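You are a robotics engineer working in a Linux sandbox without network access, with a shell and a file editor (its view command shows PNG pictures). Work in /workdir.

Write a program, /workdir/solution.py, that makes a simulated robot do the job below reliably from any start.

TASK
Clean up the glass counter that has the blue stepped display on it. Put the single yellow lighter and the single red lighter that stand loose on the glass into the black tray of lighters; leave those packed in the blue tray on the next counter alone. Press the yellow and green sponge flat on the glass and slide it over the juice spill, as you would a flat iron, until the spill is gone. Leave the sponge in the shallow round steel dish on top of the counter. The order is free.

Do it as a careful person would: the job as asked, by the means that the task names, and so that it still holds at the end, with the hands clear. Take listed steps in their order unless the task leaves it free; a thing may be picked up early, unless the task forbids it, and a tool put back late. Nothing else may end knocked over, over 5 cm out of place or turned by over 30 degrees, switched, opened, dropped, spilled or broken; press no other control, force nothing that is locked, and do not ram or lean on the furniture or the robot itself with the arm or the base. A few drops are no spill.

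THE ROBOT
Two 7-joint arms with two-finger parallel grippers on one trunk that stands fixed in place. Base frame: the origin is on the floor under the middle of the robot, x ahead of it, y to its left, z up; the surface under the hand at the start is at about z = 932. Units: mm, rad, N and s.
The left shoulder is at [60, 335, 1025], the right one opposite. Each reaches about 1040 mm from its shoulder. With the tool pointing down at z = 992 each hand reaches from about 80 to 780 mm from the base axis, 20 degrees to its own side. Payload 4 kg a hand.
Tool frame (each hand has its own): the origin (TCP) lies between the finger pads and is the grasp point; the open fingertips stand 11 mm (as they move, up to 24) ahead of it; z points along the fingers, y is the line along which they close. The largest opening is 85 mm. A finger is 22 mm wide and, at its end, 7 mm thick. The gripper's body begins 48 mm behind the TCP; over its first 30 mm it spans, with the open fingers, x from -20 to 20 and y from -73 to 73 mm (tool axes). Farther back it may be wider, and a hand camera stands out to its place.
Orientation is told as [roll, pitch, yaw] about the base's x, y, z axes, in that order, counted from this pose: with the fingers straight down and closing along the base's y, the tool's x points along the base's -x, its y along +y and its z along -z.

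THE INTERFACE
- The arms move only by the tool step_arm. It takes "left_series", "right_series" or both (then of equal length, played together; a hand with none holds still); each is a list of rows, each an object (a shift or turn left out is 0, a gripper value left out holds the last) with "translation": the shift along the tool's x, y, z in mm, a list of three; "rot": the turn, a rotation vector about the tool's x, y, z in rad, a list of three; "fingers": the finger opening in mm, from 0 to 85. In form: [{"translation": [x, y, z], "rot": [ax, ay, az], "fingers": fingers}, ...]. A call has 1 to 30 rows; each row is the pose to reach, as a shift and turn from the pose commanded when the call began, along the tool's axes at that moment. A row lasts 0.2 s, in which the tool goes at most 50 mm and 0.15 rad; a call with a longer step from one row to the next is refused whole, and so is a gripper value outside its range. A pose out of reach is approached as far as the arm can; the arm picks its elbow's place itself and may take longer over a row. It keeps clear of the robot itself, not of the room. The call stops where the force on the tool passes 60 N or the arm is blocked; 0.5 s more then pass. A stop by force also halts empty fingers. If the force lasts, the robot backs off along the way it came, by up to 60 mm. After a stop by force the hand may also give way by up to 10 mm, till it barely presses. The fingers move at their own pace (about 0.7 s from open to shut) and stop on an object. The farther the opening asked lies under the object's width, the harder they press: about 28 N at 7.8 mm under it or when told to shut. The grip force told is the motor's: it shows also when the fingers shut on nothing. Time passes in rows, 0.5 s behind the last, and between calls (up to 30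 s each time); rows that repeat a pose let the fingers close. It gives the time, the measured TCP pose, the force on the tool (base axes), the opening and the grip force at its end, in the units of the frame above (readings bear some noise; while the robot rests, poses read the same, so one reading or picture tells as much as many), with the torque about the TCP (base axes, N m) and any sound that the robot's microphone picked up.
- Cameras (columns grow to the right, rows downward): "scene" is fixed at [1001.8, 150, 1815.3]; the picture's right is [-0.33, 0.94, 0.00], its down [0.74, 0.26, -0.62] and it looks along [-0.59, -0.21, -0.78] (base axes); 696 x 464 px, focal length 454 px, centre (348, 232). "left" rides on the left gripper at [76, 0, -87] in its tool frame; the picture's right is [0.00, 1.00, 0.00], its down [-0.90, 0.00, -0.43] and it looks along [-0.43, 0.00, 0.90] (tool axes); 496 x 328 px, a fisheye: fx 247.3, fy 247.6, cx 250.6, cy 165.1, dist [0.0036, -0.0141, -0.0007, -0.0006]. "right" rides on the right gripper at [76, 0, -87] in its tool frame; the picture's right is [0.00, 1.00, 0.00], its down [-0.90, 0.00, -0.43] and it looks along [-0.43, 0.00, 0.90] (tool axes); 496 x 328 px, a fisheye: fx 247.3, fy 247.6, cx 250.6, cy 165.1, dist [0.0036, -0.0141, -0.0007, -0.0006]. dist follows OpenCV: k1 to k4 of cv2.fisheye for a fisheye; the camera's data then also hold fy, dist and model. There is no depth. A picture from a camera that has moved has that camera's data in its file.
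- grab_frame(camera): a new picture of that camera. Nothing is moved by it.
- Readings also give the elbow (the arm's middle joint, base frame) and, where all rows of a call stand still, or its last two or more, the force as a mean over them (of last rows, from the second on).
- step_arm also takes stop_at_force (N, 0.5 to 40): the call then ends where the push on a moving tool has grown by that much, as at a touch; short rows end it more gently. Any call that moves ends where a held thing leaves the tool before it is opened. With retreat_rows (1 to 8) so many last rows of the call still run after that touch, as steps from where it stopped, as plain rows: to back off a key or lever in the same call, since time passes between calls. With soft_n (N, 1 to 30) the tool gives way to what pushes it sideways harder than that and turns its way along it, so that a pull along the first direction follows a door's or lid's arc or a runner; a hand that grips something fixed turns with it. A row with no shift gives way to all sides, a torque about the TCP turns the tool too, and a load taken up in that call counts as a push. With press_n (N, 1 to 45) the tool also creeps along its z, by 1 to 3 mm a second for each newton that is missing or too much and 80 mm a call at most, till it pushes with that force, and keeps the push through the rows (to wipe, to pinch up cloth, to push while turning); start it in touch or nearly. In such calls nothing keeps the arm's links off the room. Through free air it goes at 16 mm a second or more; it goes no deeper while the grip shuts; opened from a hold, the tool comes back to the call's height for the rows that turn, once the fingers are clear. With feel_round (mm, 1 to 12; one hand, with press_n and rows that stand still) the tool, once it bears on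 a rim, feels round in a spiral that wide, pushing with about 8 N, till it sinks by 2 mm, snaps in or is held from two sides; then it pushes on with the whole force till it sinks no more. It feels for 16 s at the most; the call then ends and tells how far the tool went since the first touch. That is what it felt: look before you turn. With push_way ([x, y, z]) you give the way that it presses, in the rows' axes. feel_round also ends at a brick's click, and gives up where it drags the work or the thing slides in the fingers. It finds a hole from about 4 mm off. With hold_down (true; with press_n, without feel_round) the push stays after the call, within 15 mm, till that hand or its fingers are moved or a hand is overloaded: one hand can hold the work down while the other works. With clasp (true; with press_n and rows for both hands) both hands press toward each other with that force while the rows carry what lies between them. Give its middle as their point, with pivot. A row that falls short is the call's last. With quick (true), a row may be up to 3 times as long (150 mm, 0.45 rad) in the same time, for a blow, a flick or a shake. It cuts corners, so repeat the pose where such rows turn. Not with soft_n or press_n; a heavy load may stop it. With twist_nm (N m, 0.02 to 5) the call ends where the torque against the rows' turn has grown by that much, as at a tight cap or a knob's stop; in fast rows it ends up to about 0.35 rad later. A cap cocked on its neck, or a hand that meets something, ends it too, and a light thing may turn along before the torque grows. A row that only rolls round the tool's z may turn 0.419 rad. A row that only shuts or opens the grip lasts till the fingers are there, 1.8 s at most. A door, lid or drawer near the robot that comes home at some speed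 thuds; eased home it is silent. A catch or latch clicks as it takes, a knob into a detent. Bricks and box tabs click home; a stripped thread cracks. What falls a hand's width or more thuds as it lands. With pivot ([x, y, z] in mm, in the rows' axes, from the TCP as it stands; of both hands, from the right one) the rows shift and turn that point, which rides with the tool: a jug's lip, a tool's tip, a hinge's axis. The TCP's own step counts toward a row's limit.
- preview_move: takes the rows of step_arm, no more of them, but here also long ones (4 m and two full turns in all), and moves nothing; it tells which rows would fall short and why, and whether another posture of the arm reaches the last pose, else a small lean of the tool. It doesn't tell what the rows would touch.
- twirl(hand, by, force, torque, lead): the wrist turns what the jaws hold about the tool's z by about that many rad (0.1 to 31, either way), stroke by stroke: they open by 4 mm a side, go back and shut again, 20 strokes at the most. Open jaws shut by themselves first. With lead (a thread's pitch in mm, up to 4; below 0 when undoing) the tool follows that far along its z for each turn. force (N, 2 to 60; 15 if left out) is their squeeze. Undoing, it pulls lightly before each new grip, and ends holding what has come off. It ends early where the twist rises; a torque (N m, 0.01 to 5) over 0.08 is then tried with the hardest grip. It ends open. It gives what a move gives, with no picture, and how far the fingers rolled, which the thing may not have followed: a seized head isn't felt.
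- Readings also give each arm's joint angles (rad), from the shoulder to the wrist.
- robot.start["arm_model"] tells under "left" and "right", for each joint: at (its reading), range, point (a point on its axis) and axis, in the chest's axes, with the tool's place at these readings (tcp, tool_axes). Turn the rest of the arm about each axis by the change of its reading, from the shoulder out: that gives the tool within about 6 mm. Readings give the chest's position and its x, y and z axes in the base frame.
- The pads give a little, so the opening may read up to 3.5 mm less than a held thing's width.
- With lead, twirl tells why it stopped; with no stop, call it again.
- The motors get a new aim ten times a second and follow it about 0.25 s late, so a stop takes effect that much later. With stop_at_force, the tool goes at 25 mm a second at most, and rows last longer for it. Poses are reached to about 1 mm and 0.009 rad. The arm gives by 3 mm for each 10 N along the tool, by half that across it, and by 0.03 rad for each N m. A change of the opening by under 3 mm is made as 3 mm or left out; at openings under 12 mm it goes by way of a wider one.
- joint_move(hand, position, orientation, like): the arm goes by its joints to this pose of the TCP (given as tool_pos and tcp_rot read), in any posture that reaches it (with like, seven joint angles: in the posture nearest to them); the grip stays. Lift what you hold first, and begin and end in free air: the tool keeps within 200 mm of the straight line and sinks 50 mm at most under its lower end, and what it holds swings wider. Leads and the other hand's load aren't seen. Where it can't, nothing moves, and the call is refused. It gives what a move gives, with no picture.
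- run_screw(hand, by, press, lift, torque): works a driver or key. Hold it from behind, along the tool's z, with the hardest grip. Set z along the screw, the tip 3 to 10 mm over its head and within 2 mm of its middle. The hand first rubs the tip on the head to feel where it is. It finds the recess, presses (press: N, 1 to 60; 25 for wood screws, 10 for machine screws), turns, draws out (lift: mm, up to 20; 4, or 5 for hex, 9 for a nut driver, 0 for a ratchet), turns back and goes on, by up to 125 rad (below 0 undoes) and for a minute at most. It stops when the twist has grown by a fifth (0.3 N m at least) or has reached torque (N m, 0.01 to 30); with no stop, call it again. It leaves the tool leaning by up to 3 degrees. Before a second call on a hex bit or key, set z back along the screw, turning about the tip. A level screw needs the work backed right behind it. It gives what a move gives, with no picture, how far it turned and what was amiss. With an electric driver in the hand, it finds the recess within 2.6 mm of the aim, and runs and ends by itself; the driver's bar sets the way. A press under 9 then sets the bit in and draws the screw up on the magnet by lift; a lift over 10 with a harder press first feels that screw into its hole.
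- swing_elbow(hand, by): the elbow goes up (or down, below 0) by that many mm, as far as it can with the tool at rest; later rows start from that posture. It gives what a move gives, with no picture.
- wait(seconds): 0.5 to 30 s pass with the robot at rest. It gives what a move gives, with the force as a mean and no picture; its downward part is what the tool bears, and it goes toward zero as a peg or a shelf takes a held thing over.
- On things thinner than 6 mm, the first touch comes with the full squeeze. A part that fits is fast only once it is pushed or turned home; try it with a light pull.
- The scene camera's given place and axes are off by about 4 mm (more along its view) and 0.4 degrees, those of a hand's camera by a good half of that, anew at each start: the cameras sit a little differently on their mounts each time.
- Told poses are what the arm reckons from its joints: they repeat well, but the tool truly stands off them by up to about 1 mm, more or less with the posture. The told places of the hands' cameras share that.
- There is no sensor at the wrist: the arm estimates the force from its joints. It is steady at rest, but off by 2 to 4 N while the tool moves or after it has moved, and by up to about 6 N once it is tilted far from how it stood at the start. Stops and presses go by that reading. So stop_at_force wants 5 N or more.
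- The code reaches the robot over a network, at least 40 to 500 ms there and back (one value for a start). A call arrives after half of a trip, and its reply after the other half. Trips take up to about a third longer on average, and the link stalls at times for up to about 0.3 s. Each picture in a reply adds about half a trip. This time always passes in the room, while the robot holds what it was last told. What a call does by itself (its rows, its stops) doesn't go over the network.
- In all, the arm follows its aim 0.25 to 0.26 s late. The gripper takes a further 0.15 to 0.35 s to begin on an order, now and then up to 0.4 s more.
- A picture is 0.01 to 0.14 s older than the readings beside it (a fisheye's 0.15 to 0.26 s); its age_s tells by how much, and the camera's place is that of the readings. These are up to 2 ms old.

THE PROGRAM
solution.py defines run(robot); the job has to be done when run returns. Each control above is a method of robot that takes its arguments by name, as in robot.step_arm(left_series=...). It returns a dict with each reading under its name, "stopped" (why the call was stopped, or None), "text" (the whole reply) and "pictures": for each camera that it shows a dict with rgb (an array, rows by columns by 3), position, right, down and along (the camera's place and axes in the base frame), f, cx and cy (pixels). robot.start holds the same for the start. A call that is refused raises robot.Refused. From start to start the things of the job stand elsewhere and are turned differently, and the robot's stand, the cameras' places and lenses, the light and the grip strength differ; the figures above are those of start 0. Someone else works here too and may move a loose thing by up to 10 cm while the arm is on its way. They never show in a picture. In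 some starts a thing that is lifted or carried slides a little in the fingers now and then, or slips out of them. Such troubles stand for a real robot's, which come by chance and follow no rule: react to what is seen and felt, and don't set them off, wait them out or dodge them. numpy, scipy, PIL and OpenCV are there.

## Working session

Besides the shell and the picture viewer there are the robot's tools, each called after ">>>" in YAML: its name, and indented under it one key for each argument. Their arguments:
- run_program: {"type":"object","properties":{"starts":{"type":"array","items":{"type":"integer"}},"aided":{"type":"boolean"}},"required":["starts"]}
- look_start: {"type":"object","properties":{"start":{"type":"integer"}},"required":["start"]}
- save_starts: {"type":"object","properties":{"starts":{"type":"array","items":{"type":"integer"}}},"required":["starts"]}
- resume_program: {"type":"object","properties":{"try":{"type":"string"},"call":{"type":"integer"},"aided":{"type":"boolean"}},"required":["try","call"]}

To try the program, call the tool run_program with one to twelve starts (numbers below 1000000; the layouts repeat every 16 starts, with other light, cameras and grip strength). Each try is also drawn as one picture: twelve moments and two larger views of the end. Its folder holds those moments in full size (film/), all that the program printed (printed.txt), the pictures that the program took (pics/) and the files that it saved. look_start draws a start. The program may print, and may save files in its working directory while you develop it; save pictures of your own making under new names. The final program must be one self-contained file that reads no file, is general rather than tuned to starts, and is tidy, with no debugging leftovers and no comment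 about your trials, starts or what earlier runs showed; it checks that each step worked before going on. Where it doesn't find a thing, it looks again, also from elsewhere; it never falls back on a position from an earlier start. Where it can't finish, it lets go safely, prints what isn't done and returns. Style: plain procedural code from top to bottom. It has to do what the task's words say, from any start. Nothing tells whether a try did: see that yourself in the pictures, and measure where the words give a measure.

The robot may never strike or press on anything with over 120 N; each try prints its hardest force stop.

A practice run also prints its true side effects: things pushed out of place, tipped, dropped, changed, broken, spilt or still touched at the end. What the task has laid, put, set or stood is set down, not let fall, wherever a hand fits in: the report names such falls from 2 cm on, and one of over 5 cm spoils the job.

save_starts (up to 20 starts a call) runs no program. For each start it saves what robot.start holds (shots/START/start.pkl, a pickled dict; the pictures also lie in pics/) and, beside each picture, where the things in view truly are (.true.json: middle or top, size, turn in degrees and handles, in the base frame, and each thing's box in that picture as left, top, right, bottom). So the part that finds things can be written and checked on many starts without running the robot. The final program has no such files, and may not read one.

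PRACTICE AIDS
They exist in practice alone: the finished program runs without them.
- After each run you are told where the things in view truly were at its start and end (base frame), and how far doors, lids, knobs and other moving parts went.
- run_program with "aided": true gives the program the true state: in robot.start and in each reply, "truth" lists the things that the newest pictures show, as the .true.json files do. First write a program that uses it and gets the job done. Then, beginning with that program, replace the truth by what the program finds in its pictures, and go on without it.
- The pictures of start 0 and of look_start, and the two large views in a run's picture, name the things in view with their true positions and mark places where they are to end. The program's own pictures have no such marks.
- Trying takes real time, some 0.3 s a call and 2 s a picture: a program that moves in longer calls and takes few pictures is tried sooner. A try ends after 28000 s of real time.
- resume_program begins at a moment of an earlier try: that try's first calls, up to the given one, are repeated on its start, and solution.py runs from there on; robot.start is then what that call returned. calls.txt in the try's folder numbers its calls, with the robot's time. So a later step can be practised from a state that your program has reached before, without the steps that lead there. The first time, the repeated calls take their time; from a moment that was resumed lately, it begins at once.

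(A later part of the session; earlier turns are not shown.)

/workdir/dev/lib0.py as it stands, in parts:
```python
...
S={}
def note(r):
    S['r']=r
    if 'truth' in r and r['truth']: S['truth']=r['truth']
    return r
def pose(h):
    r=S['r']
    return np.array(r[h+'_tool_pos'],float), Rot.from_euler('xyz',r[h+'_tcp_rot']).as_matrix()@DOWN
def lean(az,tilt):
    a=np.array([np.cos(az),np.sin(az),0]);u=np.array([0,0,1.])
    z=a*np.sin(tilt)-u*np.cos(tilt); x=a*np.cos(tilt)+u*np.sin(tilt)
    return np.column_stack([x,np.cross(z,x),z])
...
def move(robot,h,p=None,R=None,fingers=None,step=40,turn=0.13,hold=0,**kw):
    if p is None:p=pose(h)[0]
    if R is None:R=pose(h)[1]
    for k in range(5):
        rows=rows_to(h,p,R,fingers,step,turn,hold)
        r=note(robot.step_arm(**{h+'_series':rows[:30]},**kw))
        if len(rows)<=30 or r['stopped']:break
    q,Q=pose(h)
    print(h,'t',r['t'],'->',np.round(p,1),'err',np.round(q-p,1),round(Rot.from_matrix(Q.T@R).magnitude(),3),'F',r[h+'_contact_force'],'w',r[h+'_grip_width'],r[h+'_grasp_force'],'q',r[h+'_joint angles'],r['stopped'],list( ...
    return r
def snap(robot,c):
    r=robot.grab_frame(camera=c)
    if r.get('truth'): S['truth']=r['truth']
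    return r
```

>>> run_program:
  starts: [0]
  aided: true

```text
start 0: the program ran to its end; ended at 30 s after 21 calls; force stops 0; side effects: none; picture: runs/002_start0/film.png
truly, at the start (base frame, mm): lighter middle [517.0, 208.0, 972.0], turned -37.0 degrees; black lighter tray top [737.0, -83.0, 936.0], turned 94.0 degrees; lighter middle [553.0, 270.0, 972.0], turned -57.0 degrees; sponge middle [349.0, -502.0, 948.0]; used ashtray top [347.0, -22.0, 936.0], turned -179.0 degrees; rolling paper box middle [557.0, 40.0, 971.0], turned -87.0 degrees; rolling paper box middle [557.0, 40.0, 945.0], turned -82.0 degrees; used steel ashtray middle [347.0, -22.0, 947.0], turned -179.0 degrees; pouch pack middle [484.0, 474.0, 1059.0], turned -87.0 degrees; rolling paper box middle [560.0, -191.0, 971.0], turned -87.0 degrees; pouch pack middle [417.0, 470.0, 974.0], turned -87.0 degrees; pouch pack middle [550.0, 478.0, 1144.0], turned -87.0 degrees; rolling paper box middle [560.0, -191.0, 945.0], turned -90.0 degrees; incense box middle [737.0, 221.0, 1002.0], turned -57.0 degrees; incense box middle [722.0, 300.0, 1002.0], turned -67.0 degrees; pouch pack middle [481.0, 532.0, 1059.0], turned -86.0 degrees
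truly, at the end (base frame, mm): lighter middle [517.0, 208.0, 972.0], turned -37.0 degrees; black lighter tray top [737.0, -83.0, 936.0], turned 94.0 degrees; lighter middle [553.0, 270.0, 972.0], turned -57.0 degrees; sponge middle [349.0, -502.0, 948.0]; used ashtray top [347.0, -22.0, 936.0], turned -179.0 degrees; glass taster middle [488.0, -685.0, 1031.0], turned -77.0 degrees; rolling paper box middle [532.0, -393.0, 945.0], turned -85.0 degrees; glass taster middle [517.0, -678.0, 1031.0], turned -77.0 degrees; glass taster middle [494.0, -711.0, 1031.0], turned -77.0 degrees; pouch pack middle [484.0, 474.0, 1059.0], turned -87.0 degrees; glass taster middle [547.0, -671.0, 1031.0], turned -77.0 degrees; glass taster middle [524.0, -704.0, 1031.0], turned -77.0 degrees; glass taster middle [501.0, -737.0, 1031.0], turned -77.0 degrees; glass taster middle [553.0, -697.0, 1031.0], turned -77.0 degrees; glass taster middle [530.0, -730.0, 1031.0], turned -77.0 degrees; glass taster middle [507.0, -763.0, 1031.0], turned -77.0 degrees
contact_force: [-0.1, -0.4, 0.6]
right_moment: [0.08, -0.09, -0.06]
right_grip_width: 85.1
right_grasp_force: 0.1
right_joint angles: [0.548, 0.068, -0.012, 1.302, 0.0, 1.77, 2.581]
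right_elbow: [87.2, -320.0, 1445.0]
left joints allow a turn about the tool's z of: [1.745, -4.363]
chest position: [-0.0, -0.2, 1024.9]
chest axes: [[1.0, 0.0, 0.0001], [0.0, 1.0, 0.0], [-0.0001, 0.0, 1.0]]
dict_keys(['stopped', 'text', 't', 'left_tool_pos', 'left_tcp_rot', 'left_contact_force', 'left_moment', 'left_grip_width', 'left_grasp_force', 'left_joint angles', 'left_elbow', 'right_tool_pos', 'right_tcp_rot', 'right_contact_force', 'right_moment', 'right_grip_width', 'right_grasp_force', 'right_joint angles', 'right_elbow', "left joints allow a turn about the tool's z of", 'chest position', 'chest axes', 'truth', 'pictures'])
right t 6.5 -> [ 350 -350 1200] err [-0.1 -0.4 -0.2] 0.002 F [-0.7, -1.6, -0.4] w 85.1 0.1 q [0.215, -0.051, 0.269, 1.414, 0.016, 1.777, 1.625] None []
right t 9.7 -> [ 350 -350 1150] err [0.3 0.4 0.2] 0.004 F [1.0, -1.0, 0.9] w 85.1 0.0 q [-0.105, -0.374, 0.016, 1.899, -0.051, 1.183, 0.134] None []
taken
dict_keys(['stopped', 'text', 'taken', 'truth', 'pictures'])
left t 13.0 -> [ 450  200 1150] err [ 0.1 -0.6  0.7] 0.009 F [-1.1, 0.8, 0.3] w 85.1 0.1 q [0.148, -0.052, -0.288, 1.665, 0.182, 1.131, -0.49] None []
left t 15.6 -> [ 517  208 1060] err [-0.9  0.7 -0.7] 0.006 F [-2.8, 0.9, 1.4] w 85.1 0.1 q [0.021, 0.051, 0.023, 2.011, -0.724, 0.628, 1.148] None []
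left t 18.3 -> [ 600  100 1130] err [-0.7 -1.2  0. ] 0.002 F [-1.4, 0.7, 0.4] w 85.1 0.1 q [1.03, 0.232, 0.656, 1.597, 0.044, 0.677, -0.288] None []
left hand would fall short: row 8, 9, 10 (row 8: joint 4 at its end (1 is at the shoulder); short by 6.0 mm and 0.0 rad; no clear posture reaches the last pose from here; it does with the tool turned by [-0.349, -0.314, -0.244] rad about the base axes)
left t 20.3 -> [ 710  -60 1070] err [ 0.2  0.1 -0.7] 0.006 F [-2.1, -0.6, 0.0] w 85.1 0.0 q [0.916, 0.714, 0.552, 1.045, -0.11, 0.801, -0.374] None []
left t 23.4 -> [ 450  250 1200] err [-0.9  1.  -0.5] 0.007 F [-1.4, -0.1, -0.5] w 85.1 0.0 q [1.045, -0.147, 0.627, 1.566, 0.258, 1.299, -0.428] None []
right t 25.8 -> [ 340  -22 1050] err [1.2 0.9 0.7] 0.004 F [1.2, -1.7, -1.3] w 85.1 0.1 q [0.239, 0.19, -0.829, 1.737, 0.351, 1.096, -0.829] None []
right t 29.7 -> [ 340 -500 1050] err [-0.9 -0.6 -2.1] 0.005 F [0.9, -1.7, 0.7] w 85.1 0.1 q [-0.515, 0.061, 0.044, 1.792, -0.007, 1.292, 0.56] None []
```

```bash
cd /workdir; ls runs/002_start0 runs/002_start0/*/; cat runs/002_start0/calls.txt | cut -c1-150 | head -8; cat > dev/tile.py <<'E'
import sys,cv2,numpy as np
def tile(ims,cols,out=None,labels=None):
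    h=max(i.shape[0] for i in ims);w=max(i.shape[1] for i in ims)
    rows=(len(ims)+cols-1)//cols
    M=np.zeros((rows*h,cols*w,3),np.uint8)
    for k,i in enumerate(ims):
        if i.ndim==2:i=np.dstack([i]*3)
        i=np.ascontiguousarray(i.astype(np.uint8))
        if labels: cv2.putText(i,str(labels[k]),(3,14),0,0.5,(255,0,255),1)
        M[k//cols*h:k//cols*h+i.shape[0],k%cols*w:k%cols*w+i.shape[1]]=i
    if out:cv2.imwrite(out,M)
    return M
if __name__=='__main__':
    cols=int(sys.argv[1]);sc=float(sys.argv[2])
    tile([cv2.resize(cv2.imread(f),None,fx=sc,fy=sc,interpolation=cv2.INTER_CUBIC if sc>1 else cv2.INTER_AREA) for f in sys.argv[3:]],cols,'/workdir/dev/t.png',[f.split('/')[-3][-8:]+' '+f.split('/')[-1][:-4] for f in sys.argv[3:]])
E
python3 dev/tile.py 3 1.2 $(ls runs/002_start0/pics/*{left,right}.png | grep -v 000_)
```

```text
runs/002_start0:
calls.txt
film
film.png
pics
printed.txt
solution.py

runs/002_start0/film/:
00_0s.png
01_6s.png
02_6s.png
03_13s.png
04_13s.png
05_13s.png
06_16s.png
07_16s.png
08_21s.png
09_26s.png
10_26s.png
11_30s.png

runs/002_start0/pics/:
000_left.json
000_left.png
000_right.json
000_right.png
000_scene.json
000_scene.png
005_right.json
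005_right.png
008_left.json
008_left.png
009_scene.json
009_scene.png
011_left.json
011_left.png
012_scene.json
012_scene.png
014_left.json
014_left.png
017_left.json
017_left.png
018_scene.json
018_scene.png
022_right.json
022_right.png
024_right.json
024_right.png
1 3.3 s step_arm
2 6.5 s step_arm
3 9.7 s step_arm
4 9.8 s grab_frame
5 13.0 s step_arm
6 13.1 s grab_frame
7 13.3 s grab_frame
8 15.6 s step_arm
```

View /workdir/dev/t.png

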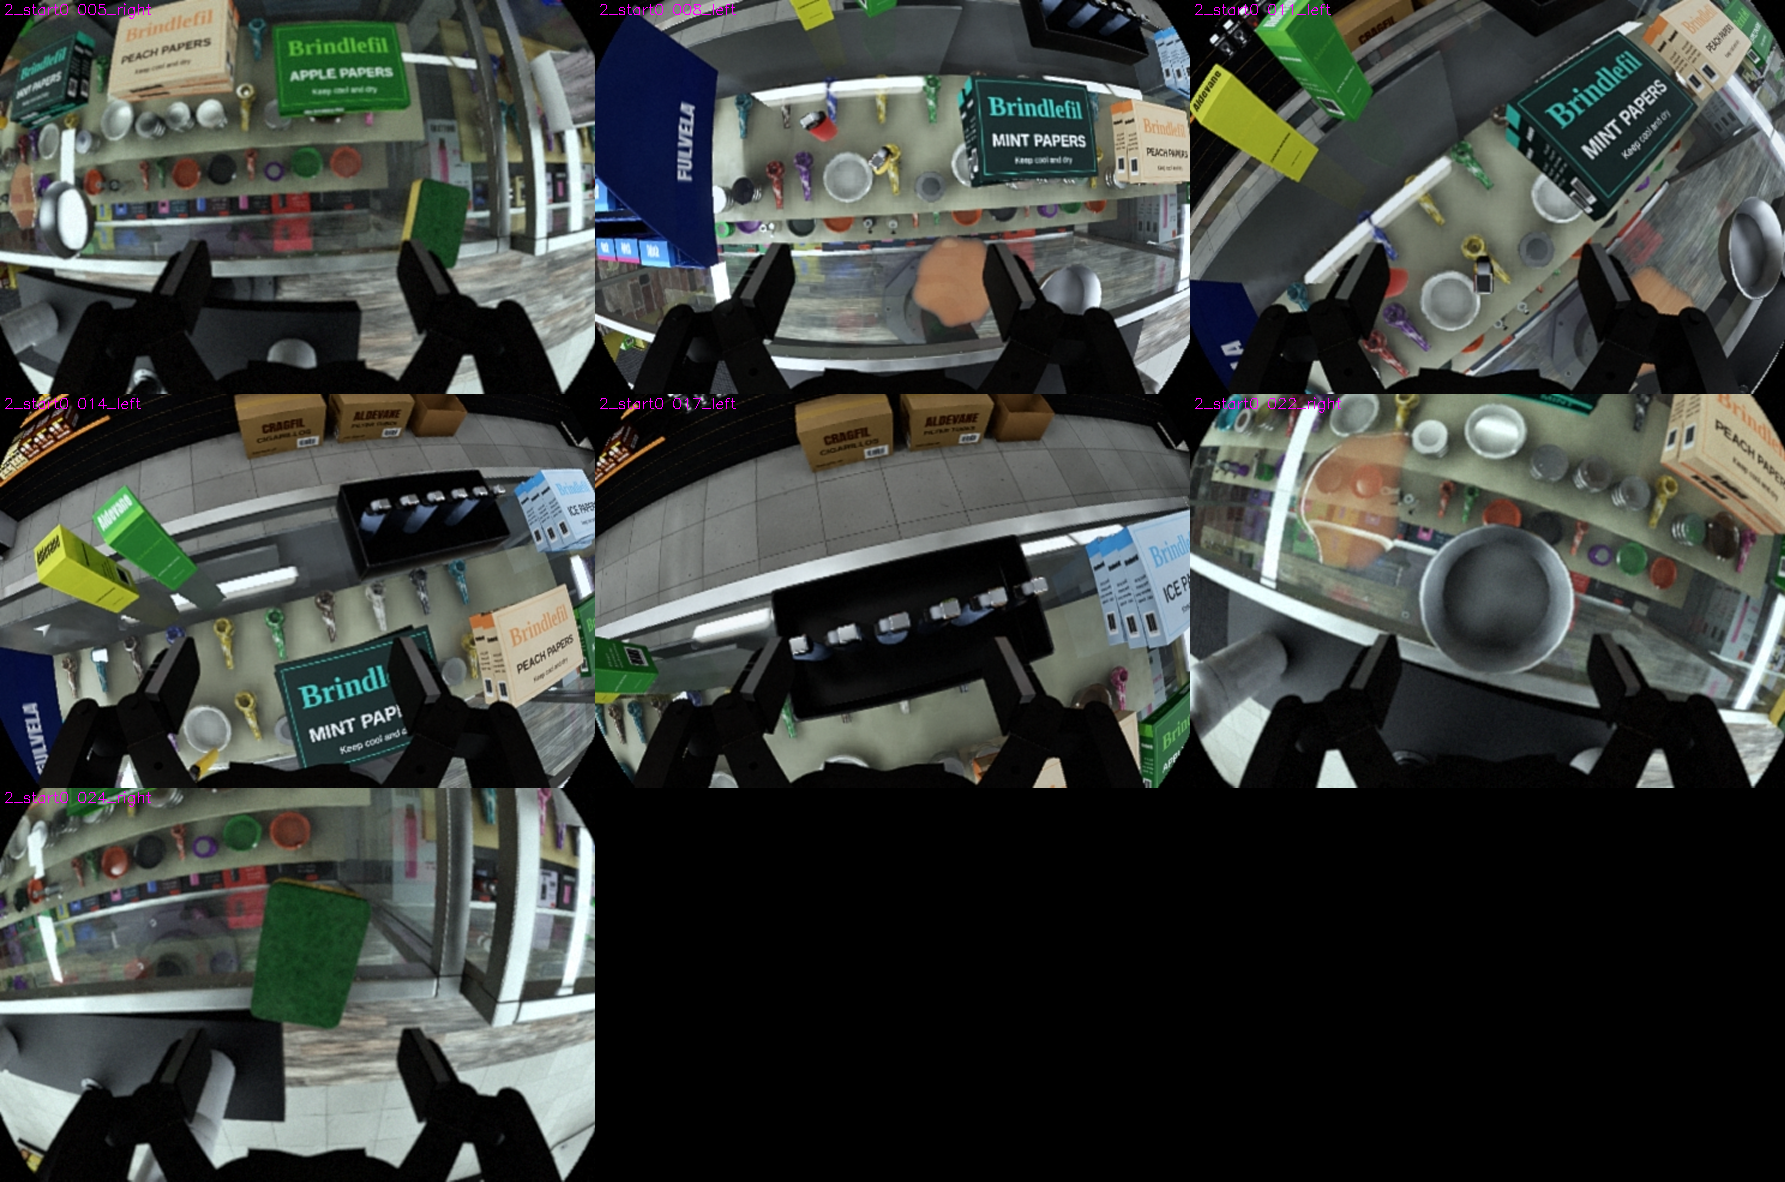

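```bash
cd /workdir; python3 - <<'E'
import cv2,sys,numpy as np
sys.path.insert(0,'dev')
from tile import tile
def crop(f,x0,y0,w,h,s,g=1):
    i=cv2.imread(f)[y0:y0+h,x0:x0+w]
    i=(255*(i/255.)**g).astype(np.uint8)
    return cv2.resize(i,None,fx=s,fy=s,interpolation=cv2.INTER_CUBIC)
P='runs/002_start0/pics/'
tile([crop(P+'012_scene.png',380,140,200,220,2.4,.6),crop(P+'018_scene.png',220,200,200,220,2.4,.6),crop('shots/5/pics/000_scene.png',220,50,160,176,3,.6),
crop(P+'011_left.png',215,190,60,66,8,.8),crop('shots/9/pics/000_scene.png',380,295,80,88,6,.8),crop('shots/9/pics/000_scene.png',135,270,160,176,3,.5)],3,'dev/t.png')
E
```

```text
(no output)
```

View /workdir/dev/t.png

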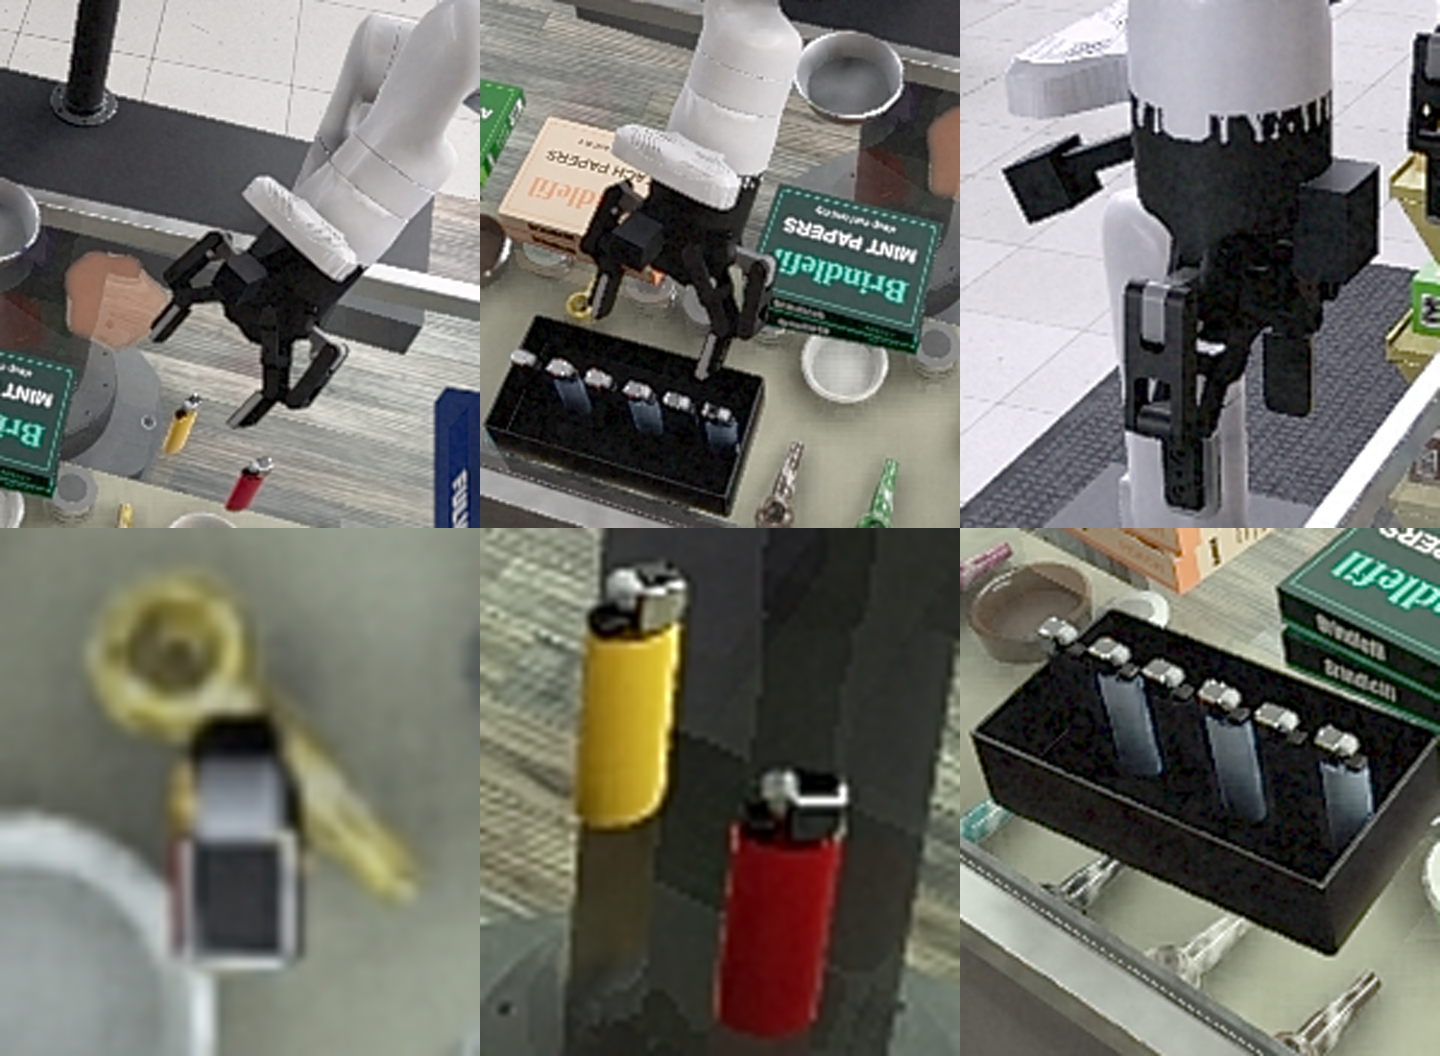

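```bash
cd /workdir; cat > dev/cam.py <<'E'
import numpy as np,cv2,json
def load(f):
    d=json.load(open(f[:-4]+'.json'))
    d={k:(np.array(v) if isinstance(v,list) else v) for k,v in d.items()}
    d['rgb']=cv2.imread(f)[...,::-1].copy();d['file']=f
    return d
def project(p,X):
    d=np.asarray(X,float)-p['position']
    x,y,z=d@p['right'],d@p['down'],d@p['along']
    if p.get('model')=='fisheye':
        r=np.hypot(x,y)+1e-9;t=np.arctan2(r,z);k=p['dist'];t2=t*t
        s=t*(1+t2*(k[0]+t2*(k[1]+t2*(k[2]+t2*k[3]))))/r
    else: s=1/np.maximum(z,1)
    return np.stack([p['cx']+p['f']*x*s,p['cy']+p.get('fy',p['f'])*y*s],-1)
def box(c,yaw,l,w,z0,z1):
    a=np.radians(yaw);u=np.array([np.cos(a),np.sin(a),0]);v=np.array([-u[1],u[0],0])
    C=[np.array([c[0],c[1],0])+u*l/2*i+v*w/2*j for i,j in((1,1),(1,-1),(-1,-1),(-1,1))]
    E=[]
    for k in range(4):
        for z in(z0,z1):E.append(np.linspace(C[k]+[0,0,z],C[k-1]+[0,0,z],20))
        E.append(np.linspace(C[k]+[0,0,z0],C[k]+[0,0,z1],20))
    return E
def ring(c,r,z):
    t=np.linspace(0,2*np.pi,60);return [np.c_[c[0]+r*np.cos(t),c[1]+r*np.sin(t),z+0*t]]
def overlay(p,E,size=480,g=.6,pad=12):
    U=[project(p,e) for e in E];A=np.vstack(U);c=(A.min(0)+A.max(0))/2;h=(A.max(0)-A.min(0)).max()/2+pad
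    s=size/(2*h);M=np.array([[s,0,size/2-s*c[0]],[0,s,size/2-s*c[1]]])
    im=cv2.warpAffine((255*(p['rgb'][...,::-1]/255.)**g).astype(np.uint8),M,(size,size),flags=cv2.INTER_CUBIC)
    for u in U:cv2.polylines(im,[np.int32((u*s+M[:,2])*16)],False,(255,0,255),1,cv2.LINE_AA,4)
    return im
E
python3 - <<'E'
import sys;sys.path.insert(0,'dev')
from cam import *;from tile import tile
P='runs/002_start0/pics/'
T=box((737,-83),94,198,98,932,982)
tile([overlay(load(P+'017_left.png'),T),overlay(load(P+'014_left.png'),T),overlay(load('shots/9/pics/000_scene.png'),box((699,-85),93,198,98,934,984)),
overlay(load(P+'022_right.png'),ring((347,-22),53,961)+ring((347,-22),44,936)),overlay(load(P+'024_right.png'),box((349,-502),-11.5,90,60,932,964)),
overlay(load(P+'000_left.png'),box((517,208),-37,24,12,932,997)+box((553,270),-57,24,12,932,997))],3,'dev/t.png')
E
```

```text
(no output)
```

View /workdir/dev/t.png

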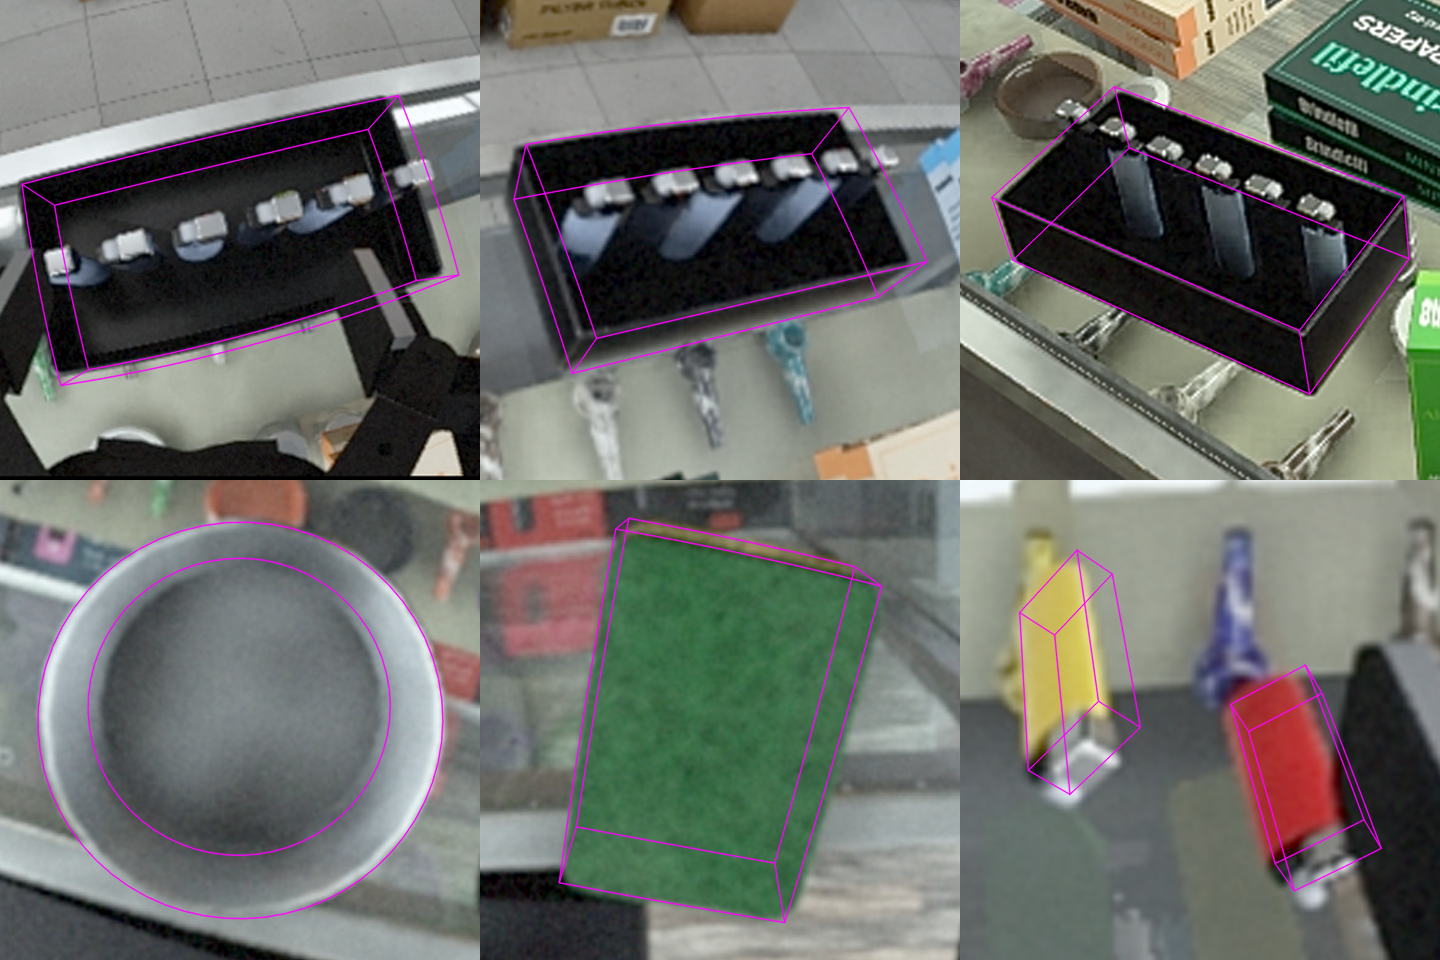

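```bash
cd /workdir; cat >> dev/cam.py <<'E'
def ortho(p,z,x0,x1,y0,y1,res=1.0):
    xs=np.arange(x1,x0,-res);ys=np.arange(y1,y0,-res)
    X=np.stack(np.broadcast_arrays(xs[:,None],ys[None,:],z),-1)
    u=project(p,X).astype(np.float32)
    return cv2.remap(p['rgb'],u[...,0],u[...,1],cv2.INTER_LINEAR)
E
python3 - <<'E'
import sys;sys.path.insert(0,'dev')
from cam import *
p=load('shots/0/pics/000_scene.png')
for u,v in((428,264),(408,262),(449,266),(425,244),(428,285),(440,237),(440,231)):
    d=p['along']+p['right']*(u-p['cx'])/p['f']+p['down']*(v-p['cy'])/p['f']
    print(p['position']+d*(932-p['position'][2])/d[2])
E
cat dev/lib0.py > solution.py; cat >> solution.py <<'E'
def path(robot,h,pts,**kw):
    p0,R0=pose(h)
    rows=[{'translation':(R0.T@np.array([q[0]-p0[0],q[1]-p0[1],0])).tolist()} for q in pts]
    r=note(robot.step_arm(**{h+'_series':rows},**kw))
    print('path',r['t'],r[h+'_tool_pos'],r[h+'_tcp_rot'],r[h+'_contact_force'],r[h+'_grip_width'],r[h+'_grasp_force'],r['stopped'],[l for l in r['text'].split('\n') if not l.startswith(('left_','right_','chest','t:'))])
def run(robot):
    note(robot.start)
    rad=np.radians;G=932
    move(robot,'left',[350,330,1250],lean(rad(-90),0))
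    move(robot,'right',[350,-350,1200],lean(rad(90),0))
    move(robot,'right',[349,-502,G+90],lean(rad(-11),0))
    snap(robot,'right');robot.wait(seconds=1);snap(robot,'right')
    move(robot,'right',[349,-502,G+30],lean(rad(-11),0))
    for w in(62,58,54,50,46):
        move(robot,'right',fingers=w,hold=2)
    snap(robot,'right');snap(robot,'scene')
    move(robot,'right',[349,-502,G+100])
    c=np.array([371,128])
    move(robot,'right',[c[0],c[1],G+100],lean(rad(4),0))
    snap(robot,'right')
    move(robot,'right',[c[0],c[1],G+45])
    move(robot,'right',[c[0],c[1],G+20],step=2,stop_at_force=6)
    path(robot,'right',[c]*5,press_n=8)
    snap(robot,'right');snap(robot,'scene')
    path(robot,'right',[c+[0,d] for d in(10,20,30,40)],press_n=8)
    snap(robot,'right')
    move(robot,'right',pose('right')[0]+[0,0,70])
    move(robot,'right',[c[0]-60,c[1],G+120],lean(rad(4),0.3))
    snap(robot,'right');snap(robot,'scene')
E
```

```text
[365.74686529 125.03422033 932.        ]
[375.92039193  79.10838821 932.        ]
[354.85680652 172.87085115 932.        ]
[310.32498068 104.55211751 932.        ]
[422.49624464 138.35619253 932.        ]
[276.79414404 134.40421132 932.        ]
[258.09748287 130.33489646 932.        ]
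```

>>> run_program:
  starts: [0]
  aided: true

```text
start 0: the program ran to its end; ended at 39 s after 28 calls; force stops 0; side effects: sponge is still touched; picture: runs/003_start0/film.png
truly, at the start (base frame, mm): lighter middle [517.0, 208.0, 972.0], turned -37.0 degrees; black lighter tray top [737.0, -83.0, 936.0], turned 94.0 degrees; lighter middle [553.0, 270.0, 972.0], turned -57.0 degrees; sponge middle [349.0, -502.0, 948.0]; used ashtray top [347.0, -22.0, 936.0], turned -179.0 degrees; rolling paper box middle [557.0, 40.0, 971.0], turned -87.0 degrees; rolling paper box middle [557.0, 40.0, 945.0], turned -82.0 degrees; used steel ashtray middle [347.0, -22.0, 947.0], turned -179.0 degrees; pouch pack middle [484.0, 474.0, 1059.0], turned -87.0 degrees; rolling paper box middle [560.0, -191.0, 971.0], turned -87.0 degrees; pouch pack middle [417.0, 470.0, 974.0], turned -87.0 degrees; pouch pack middle [550.0, 478.0, 1144.0], turned -87.0 degrees; rolling paper box middle [560.0, -191.0, 945.0], turned -90.0 degrees; incense box middle [737.0, 221.0, 1002.0], turned -57.0 degrees; incense box middle [722.0, 300.0, 1002.0], turned -67.0 degrees; pouch pack middle [481.0, 532.0, 1059.0], turned -86.0 degrees
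truly, at the end (base frame, mm): lighter middle [517.0, 208.0, 972.0], turned -37.0 degrees; black lighter tray top [737.0, -83.0, 936.0], turned 94.0 degrees; lighter middle [553.0, 270.0, 972.0], turned -57.0 degrees; sponge middle [317.0, 129.0, 1033.0]; used ashtray top [347.0, -22.0, 936.0], turned -179.0 degrees; used steel ashtray middle [347.0, -22.0, 947.0], turned -179.0 degrees; pouch pack middle [550.0, 478.0, 1144.0], turned -87.0 degrees; rolling paper box middle [557.0, 40.0, 971.0], turned -87.0 degrees; pouch pack middle [484.0, 474.0, 1059.0], turned -87.0 degrees; rolling paper box middle [557.0, 40.0, 945.0], turned -82.0 degrees; pouch pack middle [546.0, 536.0, 1144.0], turned -87.0 degrees; pouch pack middle [481.0, 532.0, 1059.0], turned -86.0 degrees; pouch pack middle [417.0, 470.0, 974.0], turned -87.0 degrees; blue counter display middle [518.0, 528.0, 1107.0], turned -87.0 degrees; pouch pack middle [415.0, 528.0, 974.0], turned -86.0 degrees; pouch pack middle [476.0, 590.0, 1059.0], turned -87.0 degrees
9, 1.415, 0.014, 1.773, 1.625] None []
right t 9.8 -> [ 349 -502 1022] err [ 0.2  0.3 -0.3] 0.005 F [0.7, 0.1, 2.0] w 85.1 0.0 q [-0.087, 0.103, 0.504, 1.845, -0.052, 1.213, 0.415] None []
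right t 12.7 -> [ 349 -502  962] err [-0.3  0.1  0.3] 0.002 F [0.4, -1.8, -2.5] w 85.1 0.2 q [-0.113, 0.171, 0.497, 1.981, -0.096, 1.011, 0.466] None []
right t 14.4 -> [ 348.7 -501.9  962.3] err [0.2 0.1 0.4] 0.002 F [0.7, -1.8, -2.4] w 62.7 1.2 q [-0.112, 0.169, 0.497, 1.981, -0.096, 1.011, 0.466] None []
right t 16.0 -> [ 348.9 -501.8  962.7] err [0.1 0.  0. ] 0.002 F [0.7, -2.1, -0.5] w 58.1 4.0 q [-0.112, 0.169, 0.497, 1.981, -0.096, 1.011, 0.464] None []
right t 17.6 -> [ 349.  -501.8  962.7] err [ 0.1 -0.1  0.5] 0.0 F [0.6, -2.0, 0.0] w 54.8 5.4 q [-0.112, 0.169, 0.497, 1.981, -0.094, 1.011, 0.464] None []
right t 19.7 -> [ 349.1 -501.9  963.2] err [-0.5 -0.3  0.6] 0.001 F [1.2, -2.3, -0.2] w 51.9 4.8 q [-0.113, 0.166, 0.499, 1.981, -0.094, 1.011, 0.466] None []
right t 22.2 -> [ 348.6 -502.2  963.8] err [ 0.5  0.  -0.2] 0.005 F [0.1, -3.6, 1.5] w 47.5 7.1 q [-0.108, 0.168, 0.497, 1.981, -0.089, 1.011, 0.457] None []
right t 23.8 -> [ 349 -502 1032] err [-0.1 -0.1 -0.8] 0.001 F [0.1, 0.0, -0.3] w 47.3 5.7 q [-0.087, 0.086, 0.492, 1.829, -0.037, 1.232, 0.401] None []
right t 28.4 -> [ 371  128 1032] err [ 1.8 -1.2  2.9] 0.005 F [0.8, -1.6, -1.7] w 47.5 5.7 q [0.913, 0.613, -0.11, 1.044, 0.059, 1.487, -0.939] None []
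right t 30.2 -> [371 128 977] err [-0.8  1.6 -0.5] 0.0 F [-0.9, -1.9, -1.8] w 47.5 5.4 q [0.915, 0.639, -0.11, 1.183, 0.065, 1.321, -0.951] None []
right t 32.6 -> [371 128 952] err [-0.4  0.8 13.8] 0.0 F [0.3, -0.9, 2.6] w 48.0 6.0 q [0.915, 0.646, -0.108, 1.208, 0.065, 1.292, -0.951] stopped in row 9 (right hand): the force on the tool changed by as much as was asked; the commanded pose now lies on the row's line, as far along as the tool got []
path 34.2 [371.1, 128.6, 962.4] [-0.006, 0.0, -3.074] [0.3, -0.7, 5.7] 48.4 7.0 None ["right joints allow a turn about the tool's z of: [2.793, -4.538]"]
path 35.9 [372.5, 165.5, 960.4] [0.0, 0.0, -3.075] [0.7, -4.4, 6.6] 48.4 7.0 None ["right joints allow a turn about the tool's z of: [2.443, -4.538]"]
right t 37.0 -> [ 372.5  165.5 1030.4] err [-1.6  0.9 -3.9] 0.004 F [1.4, -3.7, -0.2] w 47.5 5.8 q [0.965, 0.705, -0.101, 0.901, 0.061, 1.538, -0.976] None []
right t 38.3 -> [ 311  128 1052] err [-0.1  0.3  0.9] 0.004 F [-0.2, 0.7, -0.2] w 47.5 4.8 q [1.206, 0.419, -0.033, 1.347, 0.302, 1.267, -1.244] None []
```

```bash
cd /workdir; python3 dev/tile.py 3 1 $(ls runs/003_start0/pics/*right.png | grep -v 000_); python3 - <<'E'
import sys,glob;sys.path.insert(0,'dev')
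from cam import *;from tile import tile
F=sorted(glob.glob('runs/003_start0/pics/*scene.png'))[1:]
a=tile([overlay(load(F[0]),ring((349,-502),110,932),496),overlay(load(F[1]),ring((366,125),110,932),496),overlay(load(F[2]),ring((366,125),110,932),496,1)],3)
cv2.imwrite('dev/t.png',np.vstack([cv2.imread('dev/t.png'),a]))
F=sorted(glob.glob('runs/003_start0/pics/*right.png'))[1:3]
A,B=[load(f) for f in F];print(A['position'],B['position'],A['along'],B['along'],cv2.phaseCorrelate(np.float32(A['rgb'][20:190,100:400,1]),np.float32(B['rgb'][20:190,100:400,1])))
E
```

```text
[ 422.7 -514.6 1108.4] [ 422.3 -514.5 1108.9] [-0.4266  0.0823 -0.9007] [-0.4256  0.0804 -0.9013] ((-0.2543395828002133, 0.41879660631217064), 0.9683689658553511)
```

View /workdir/dev/t.png

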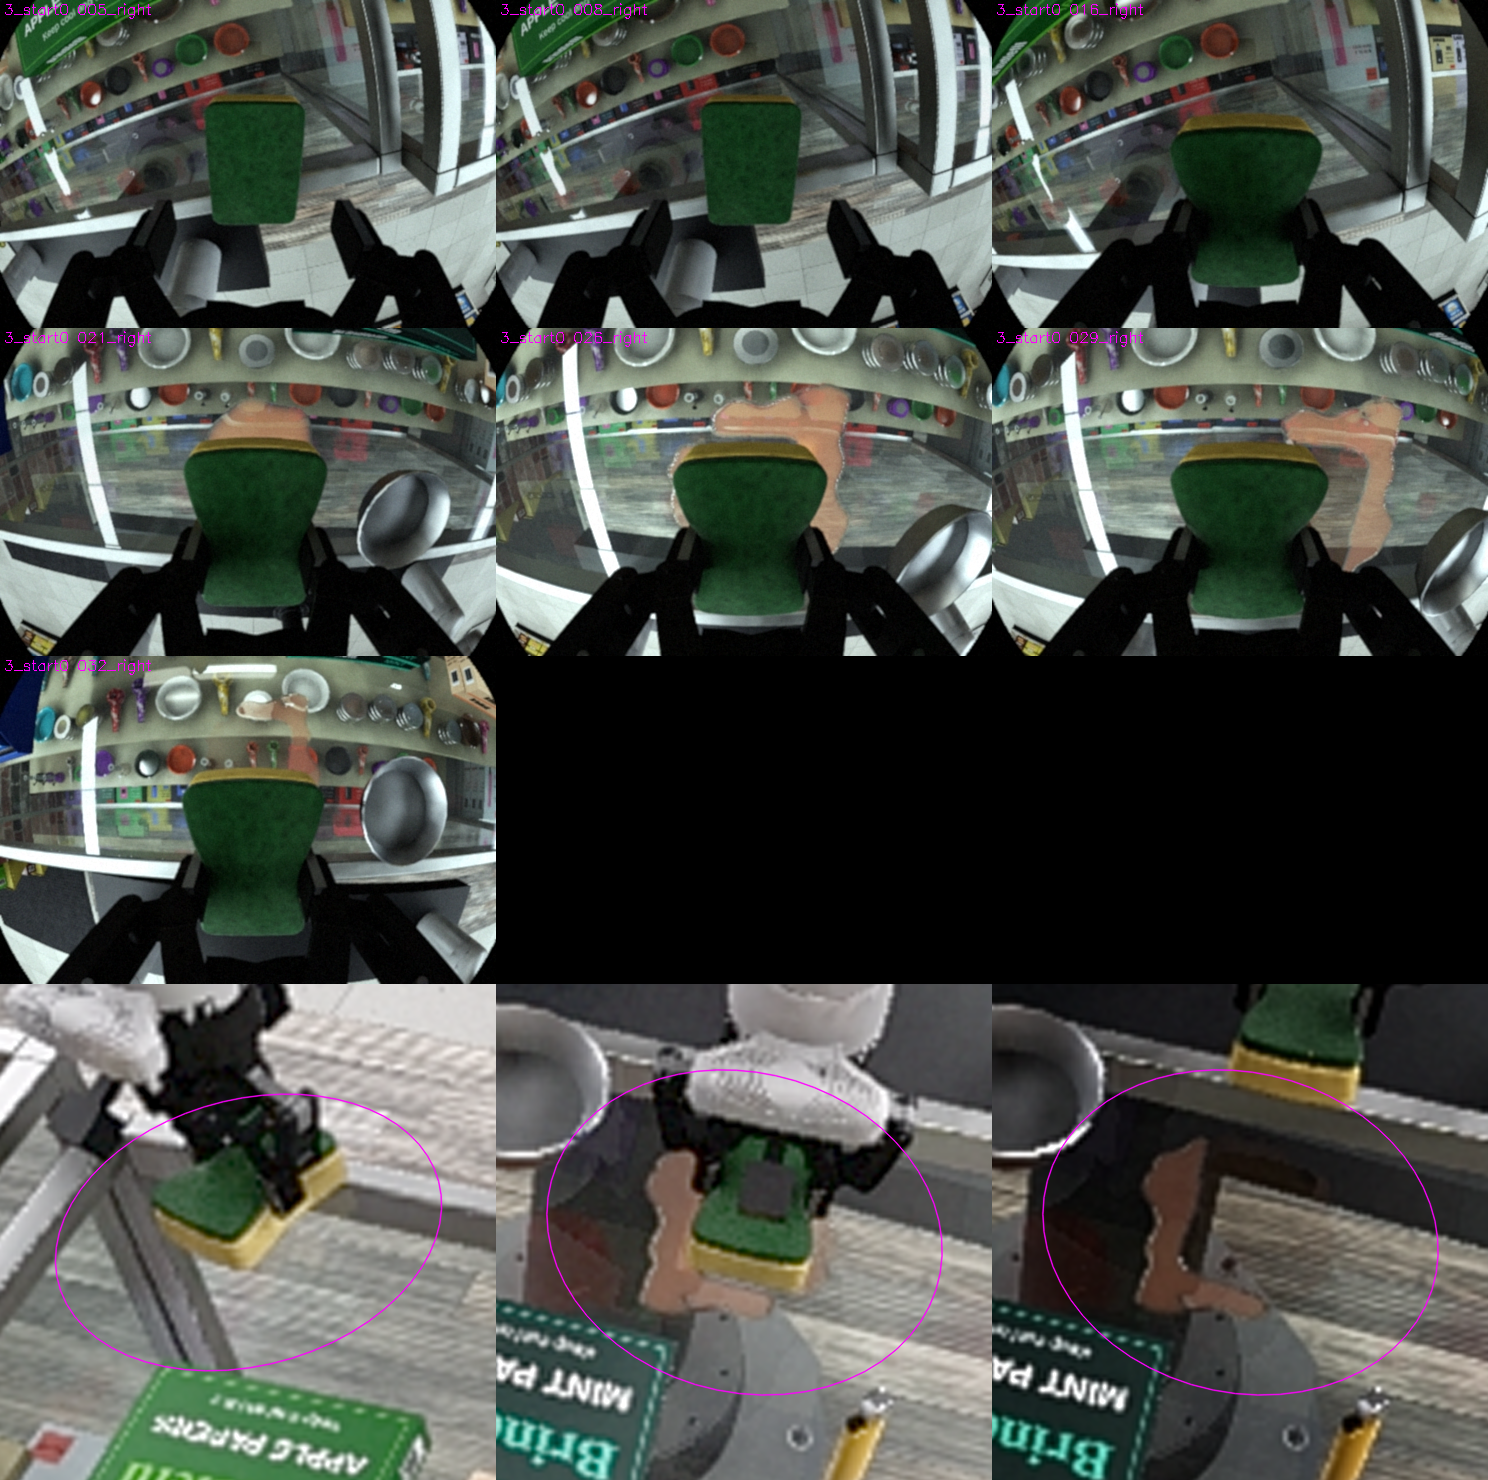

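```bash
cd /workdir; cat >> dev/lib0.py <<'E'
def path(robot,h,pts,**kw):
    p0,R0=pose(h)
    rows=[{'translation':(R0.T@np.array([q[0]-p0[0],q[1]-p0[1],0])).tolist()} for q in pts]
    r=note(robot.step_arm(**{h+'_series':rows},**kw))
    print('path',r['t'],r[h+'_tool_pos'],r[h+'_tcp_rot'],r[h+'_contact_force'],r[h+'_grip_width'],r[h+'_grasp_force'],r['stopped'],[l for l in r['text'].split('\n') if not l.startswith(('left','right','chest','t:'))])
E
sed -i "s/,'q',r\[h+'_joint angles'\],r\['stopped'\],list(r\['pictures'\]))/,'q',np.round(r[h+'_joint angles'],1),(r['stopped'] or '')[:60],[l for l in r['text'].split('\\\\n') if not l.startswith(('left','right','chest','t:','stopped'))])/" dev/lib0.py
cat dev/lib0.py > solution.py; cat >> solution.py <<'E'
def run(robot):
    note(robot.start)
    rad=np.radians;G=932
    move(robot,'left',[350,330,1250],lean(rad(-90),0))
    move(robot,'right',[350,-350,1200],lean(rad(90),0))
    c=np.array([366,125])
    move(robot,'right',[c[0]-50,c[1],G+90],lean(rad(4),0.4));snap(robot,'right')
    move(robot,'right',[349,-502,G+90],lean(rad(-11),0))
    snap(robot,'scene')
    move(robot,'right',[349,-502,G+30],lean(rad(-11),0))
    move(robot,'right',fingers=44,hold=2)
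    move(robot,'right',[349,-502,G+100])
    move(robot,'right',[c[0],c[1]+45,G+100],lean(rad(4),0))
    move(robot,'right',[c[0],c[1]+45,G+38])
    path(robot,'right',[c+[0,45]]*5,press_n=8)
    for k in range(2):
        t=np.arange(1,31)/30*2*np.pi
        path(robot,'right',c+np.c_[35*np.sin(t),45*np.cos(t)],press_n=8)
        snap(robot,'right')
    move(robot,'right',pose('right')[0]+[0,0,70])
    move(robot,'right',[347,-22,G+100])
    move(robot,'right',[347,-22,G+65])
    move(robot,'right',[347,-22,G+25],step=2,stop_at_force=6)
    snap(robot,'right')
    move(robot,'right',fingers=66,hold=2)
    move(robot,'right',[347,-22,G+120])
    snap(robot,'right')
    move(robot,'right',[c[0]-50,c[1],G+90],lean(rad(4),0.4),fingers=85);snap(robot,'right')
    move(robot,'right',[349,-502,G+190],lean(rad(-11),0))
    snap(robot,'scene')
    # lighters
    for xy,az,w,dst,az2 in(((517,208),-37,12,(709,-50),4),((553,270),33,24,(706,-12),4)):
        R=lean(rad(az),rad(45));p=np.array([*xy,G+56])-12*R[:,2]
        move(robot,'left',p+[0,0,120],R,fingers=50)
        move(robot,'left',p,R)
        snap(robot,'left')
        move(robot,'left',p,R,fingers=w-8,hold=3)
        snap(robot,'left')
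        move(robot,'left',p+[0,0,75],R)
        R=lean(rad(az2),rad(45));p=np.array([*dst,G+4+56])-12*R[:,2]
        move(robot,'left',p+[0,0,71],R)
        snap(robot,'left')
        print([t for t in S['truth'] if t['name']=='lighter'][:2])
        move(robot,'left',p+[0,0,8],R)
        move(robot,'left',p+[0,0,-6],R,step=1,stop_at_force=6)
        snap(robot,'left')
        move(robot,'left',fingers=w+12,hold=2)
        move(robot,'left',p-50*R[:,2]+[0,0,20],R)
        snap(robot,'left')
        move(robot,'left',p+[-50,0,120],R)
    move(robot,'left',[350,330,1250],R)
E
```

```text
(no output)
```

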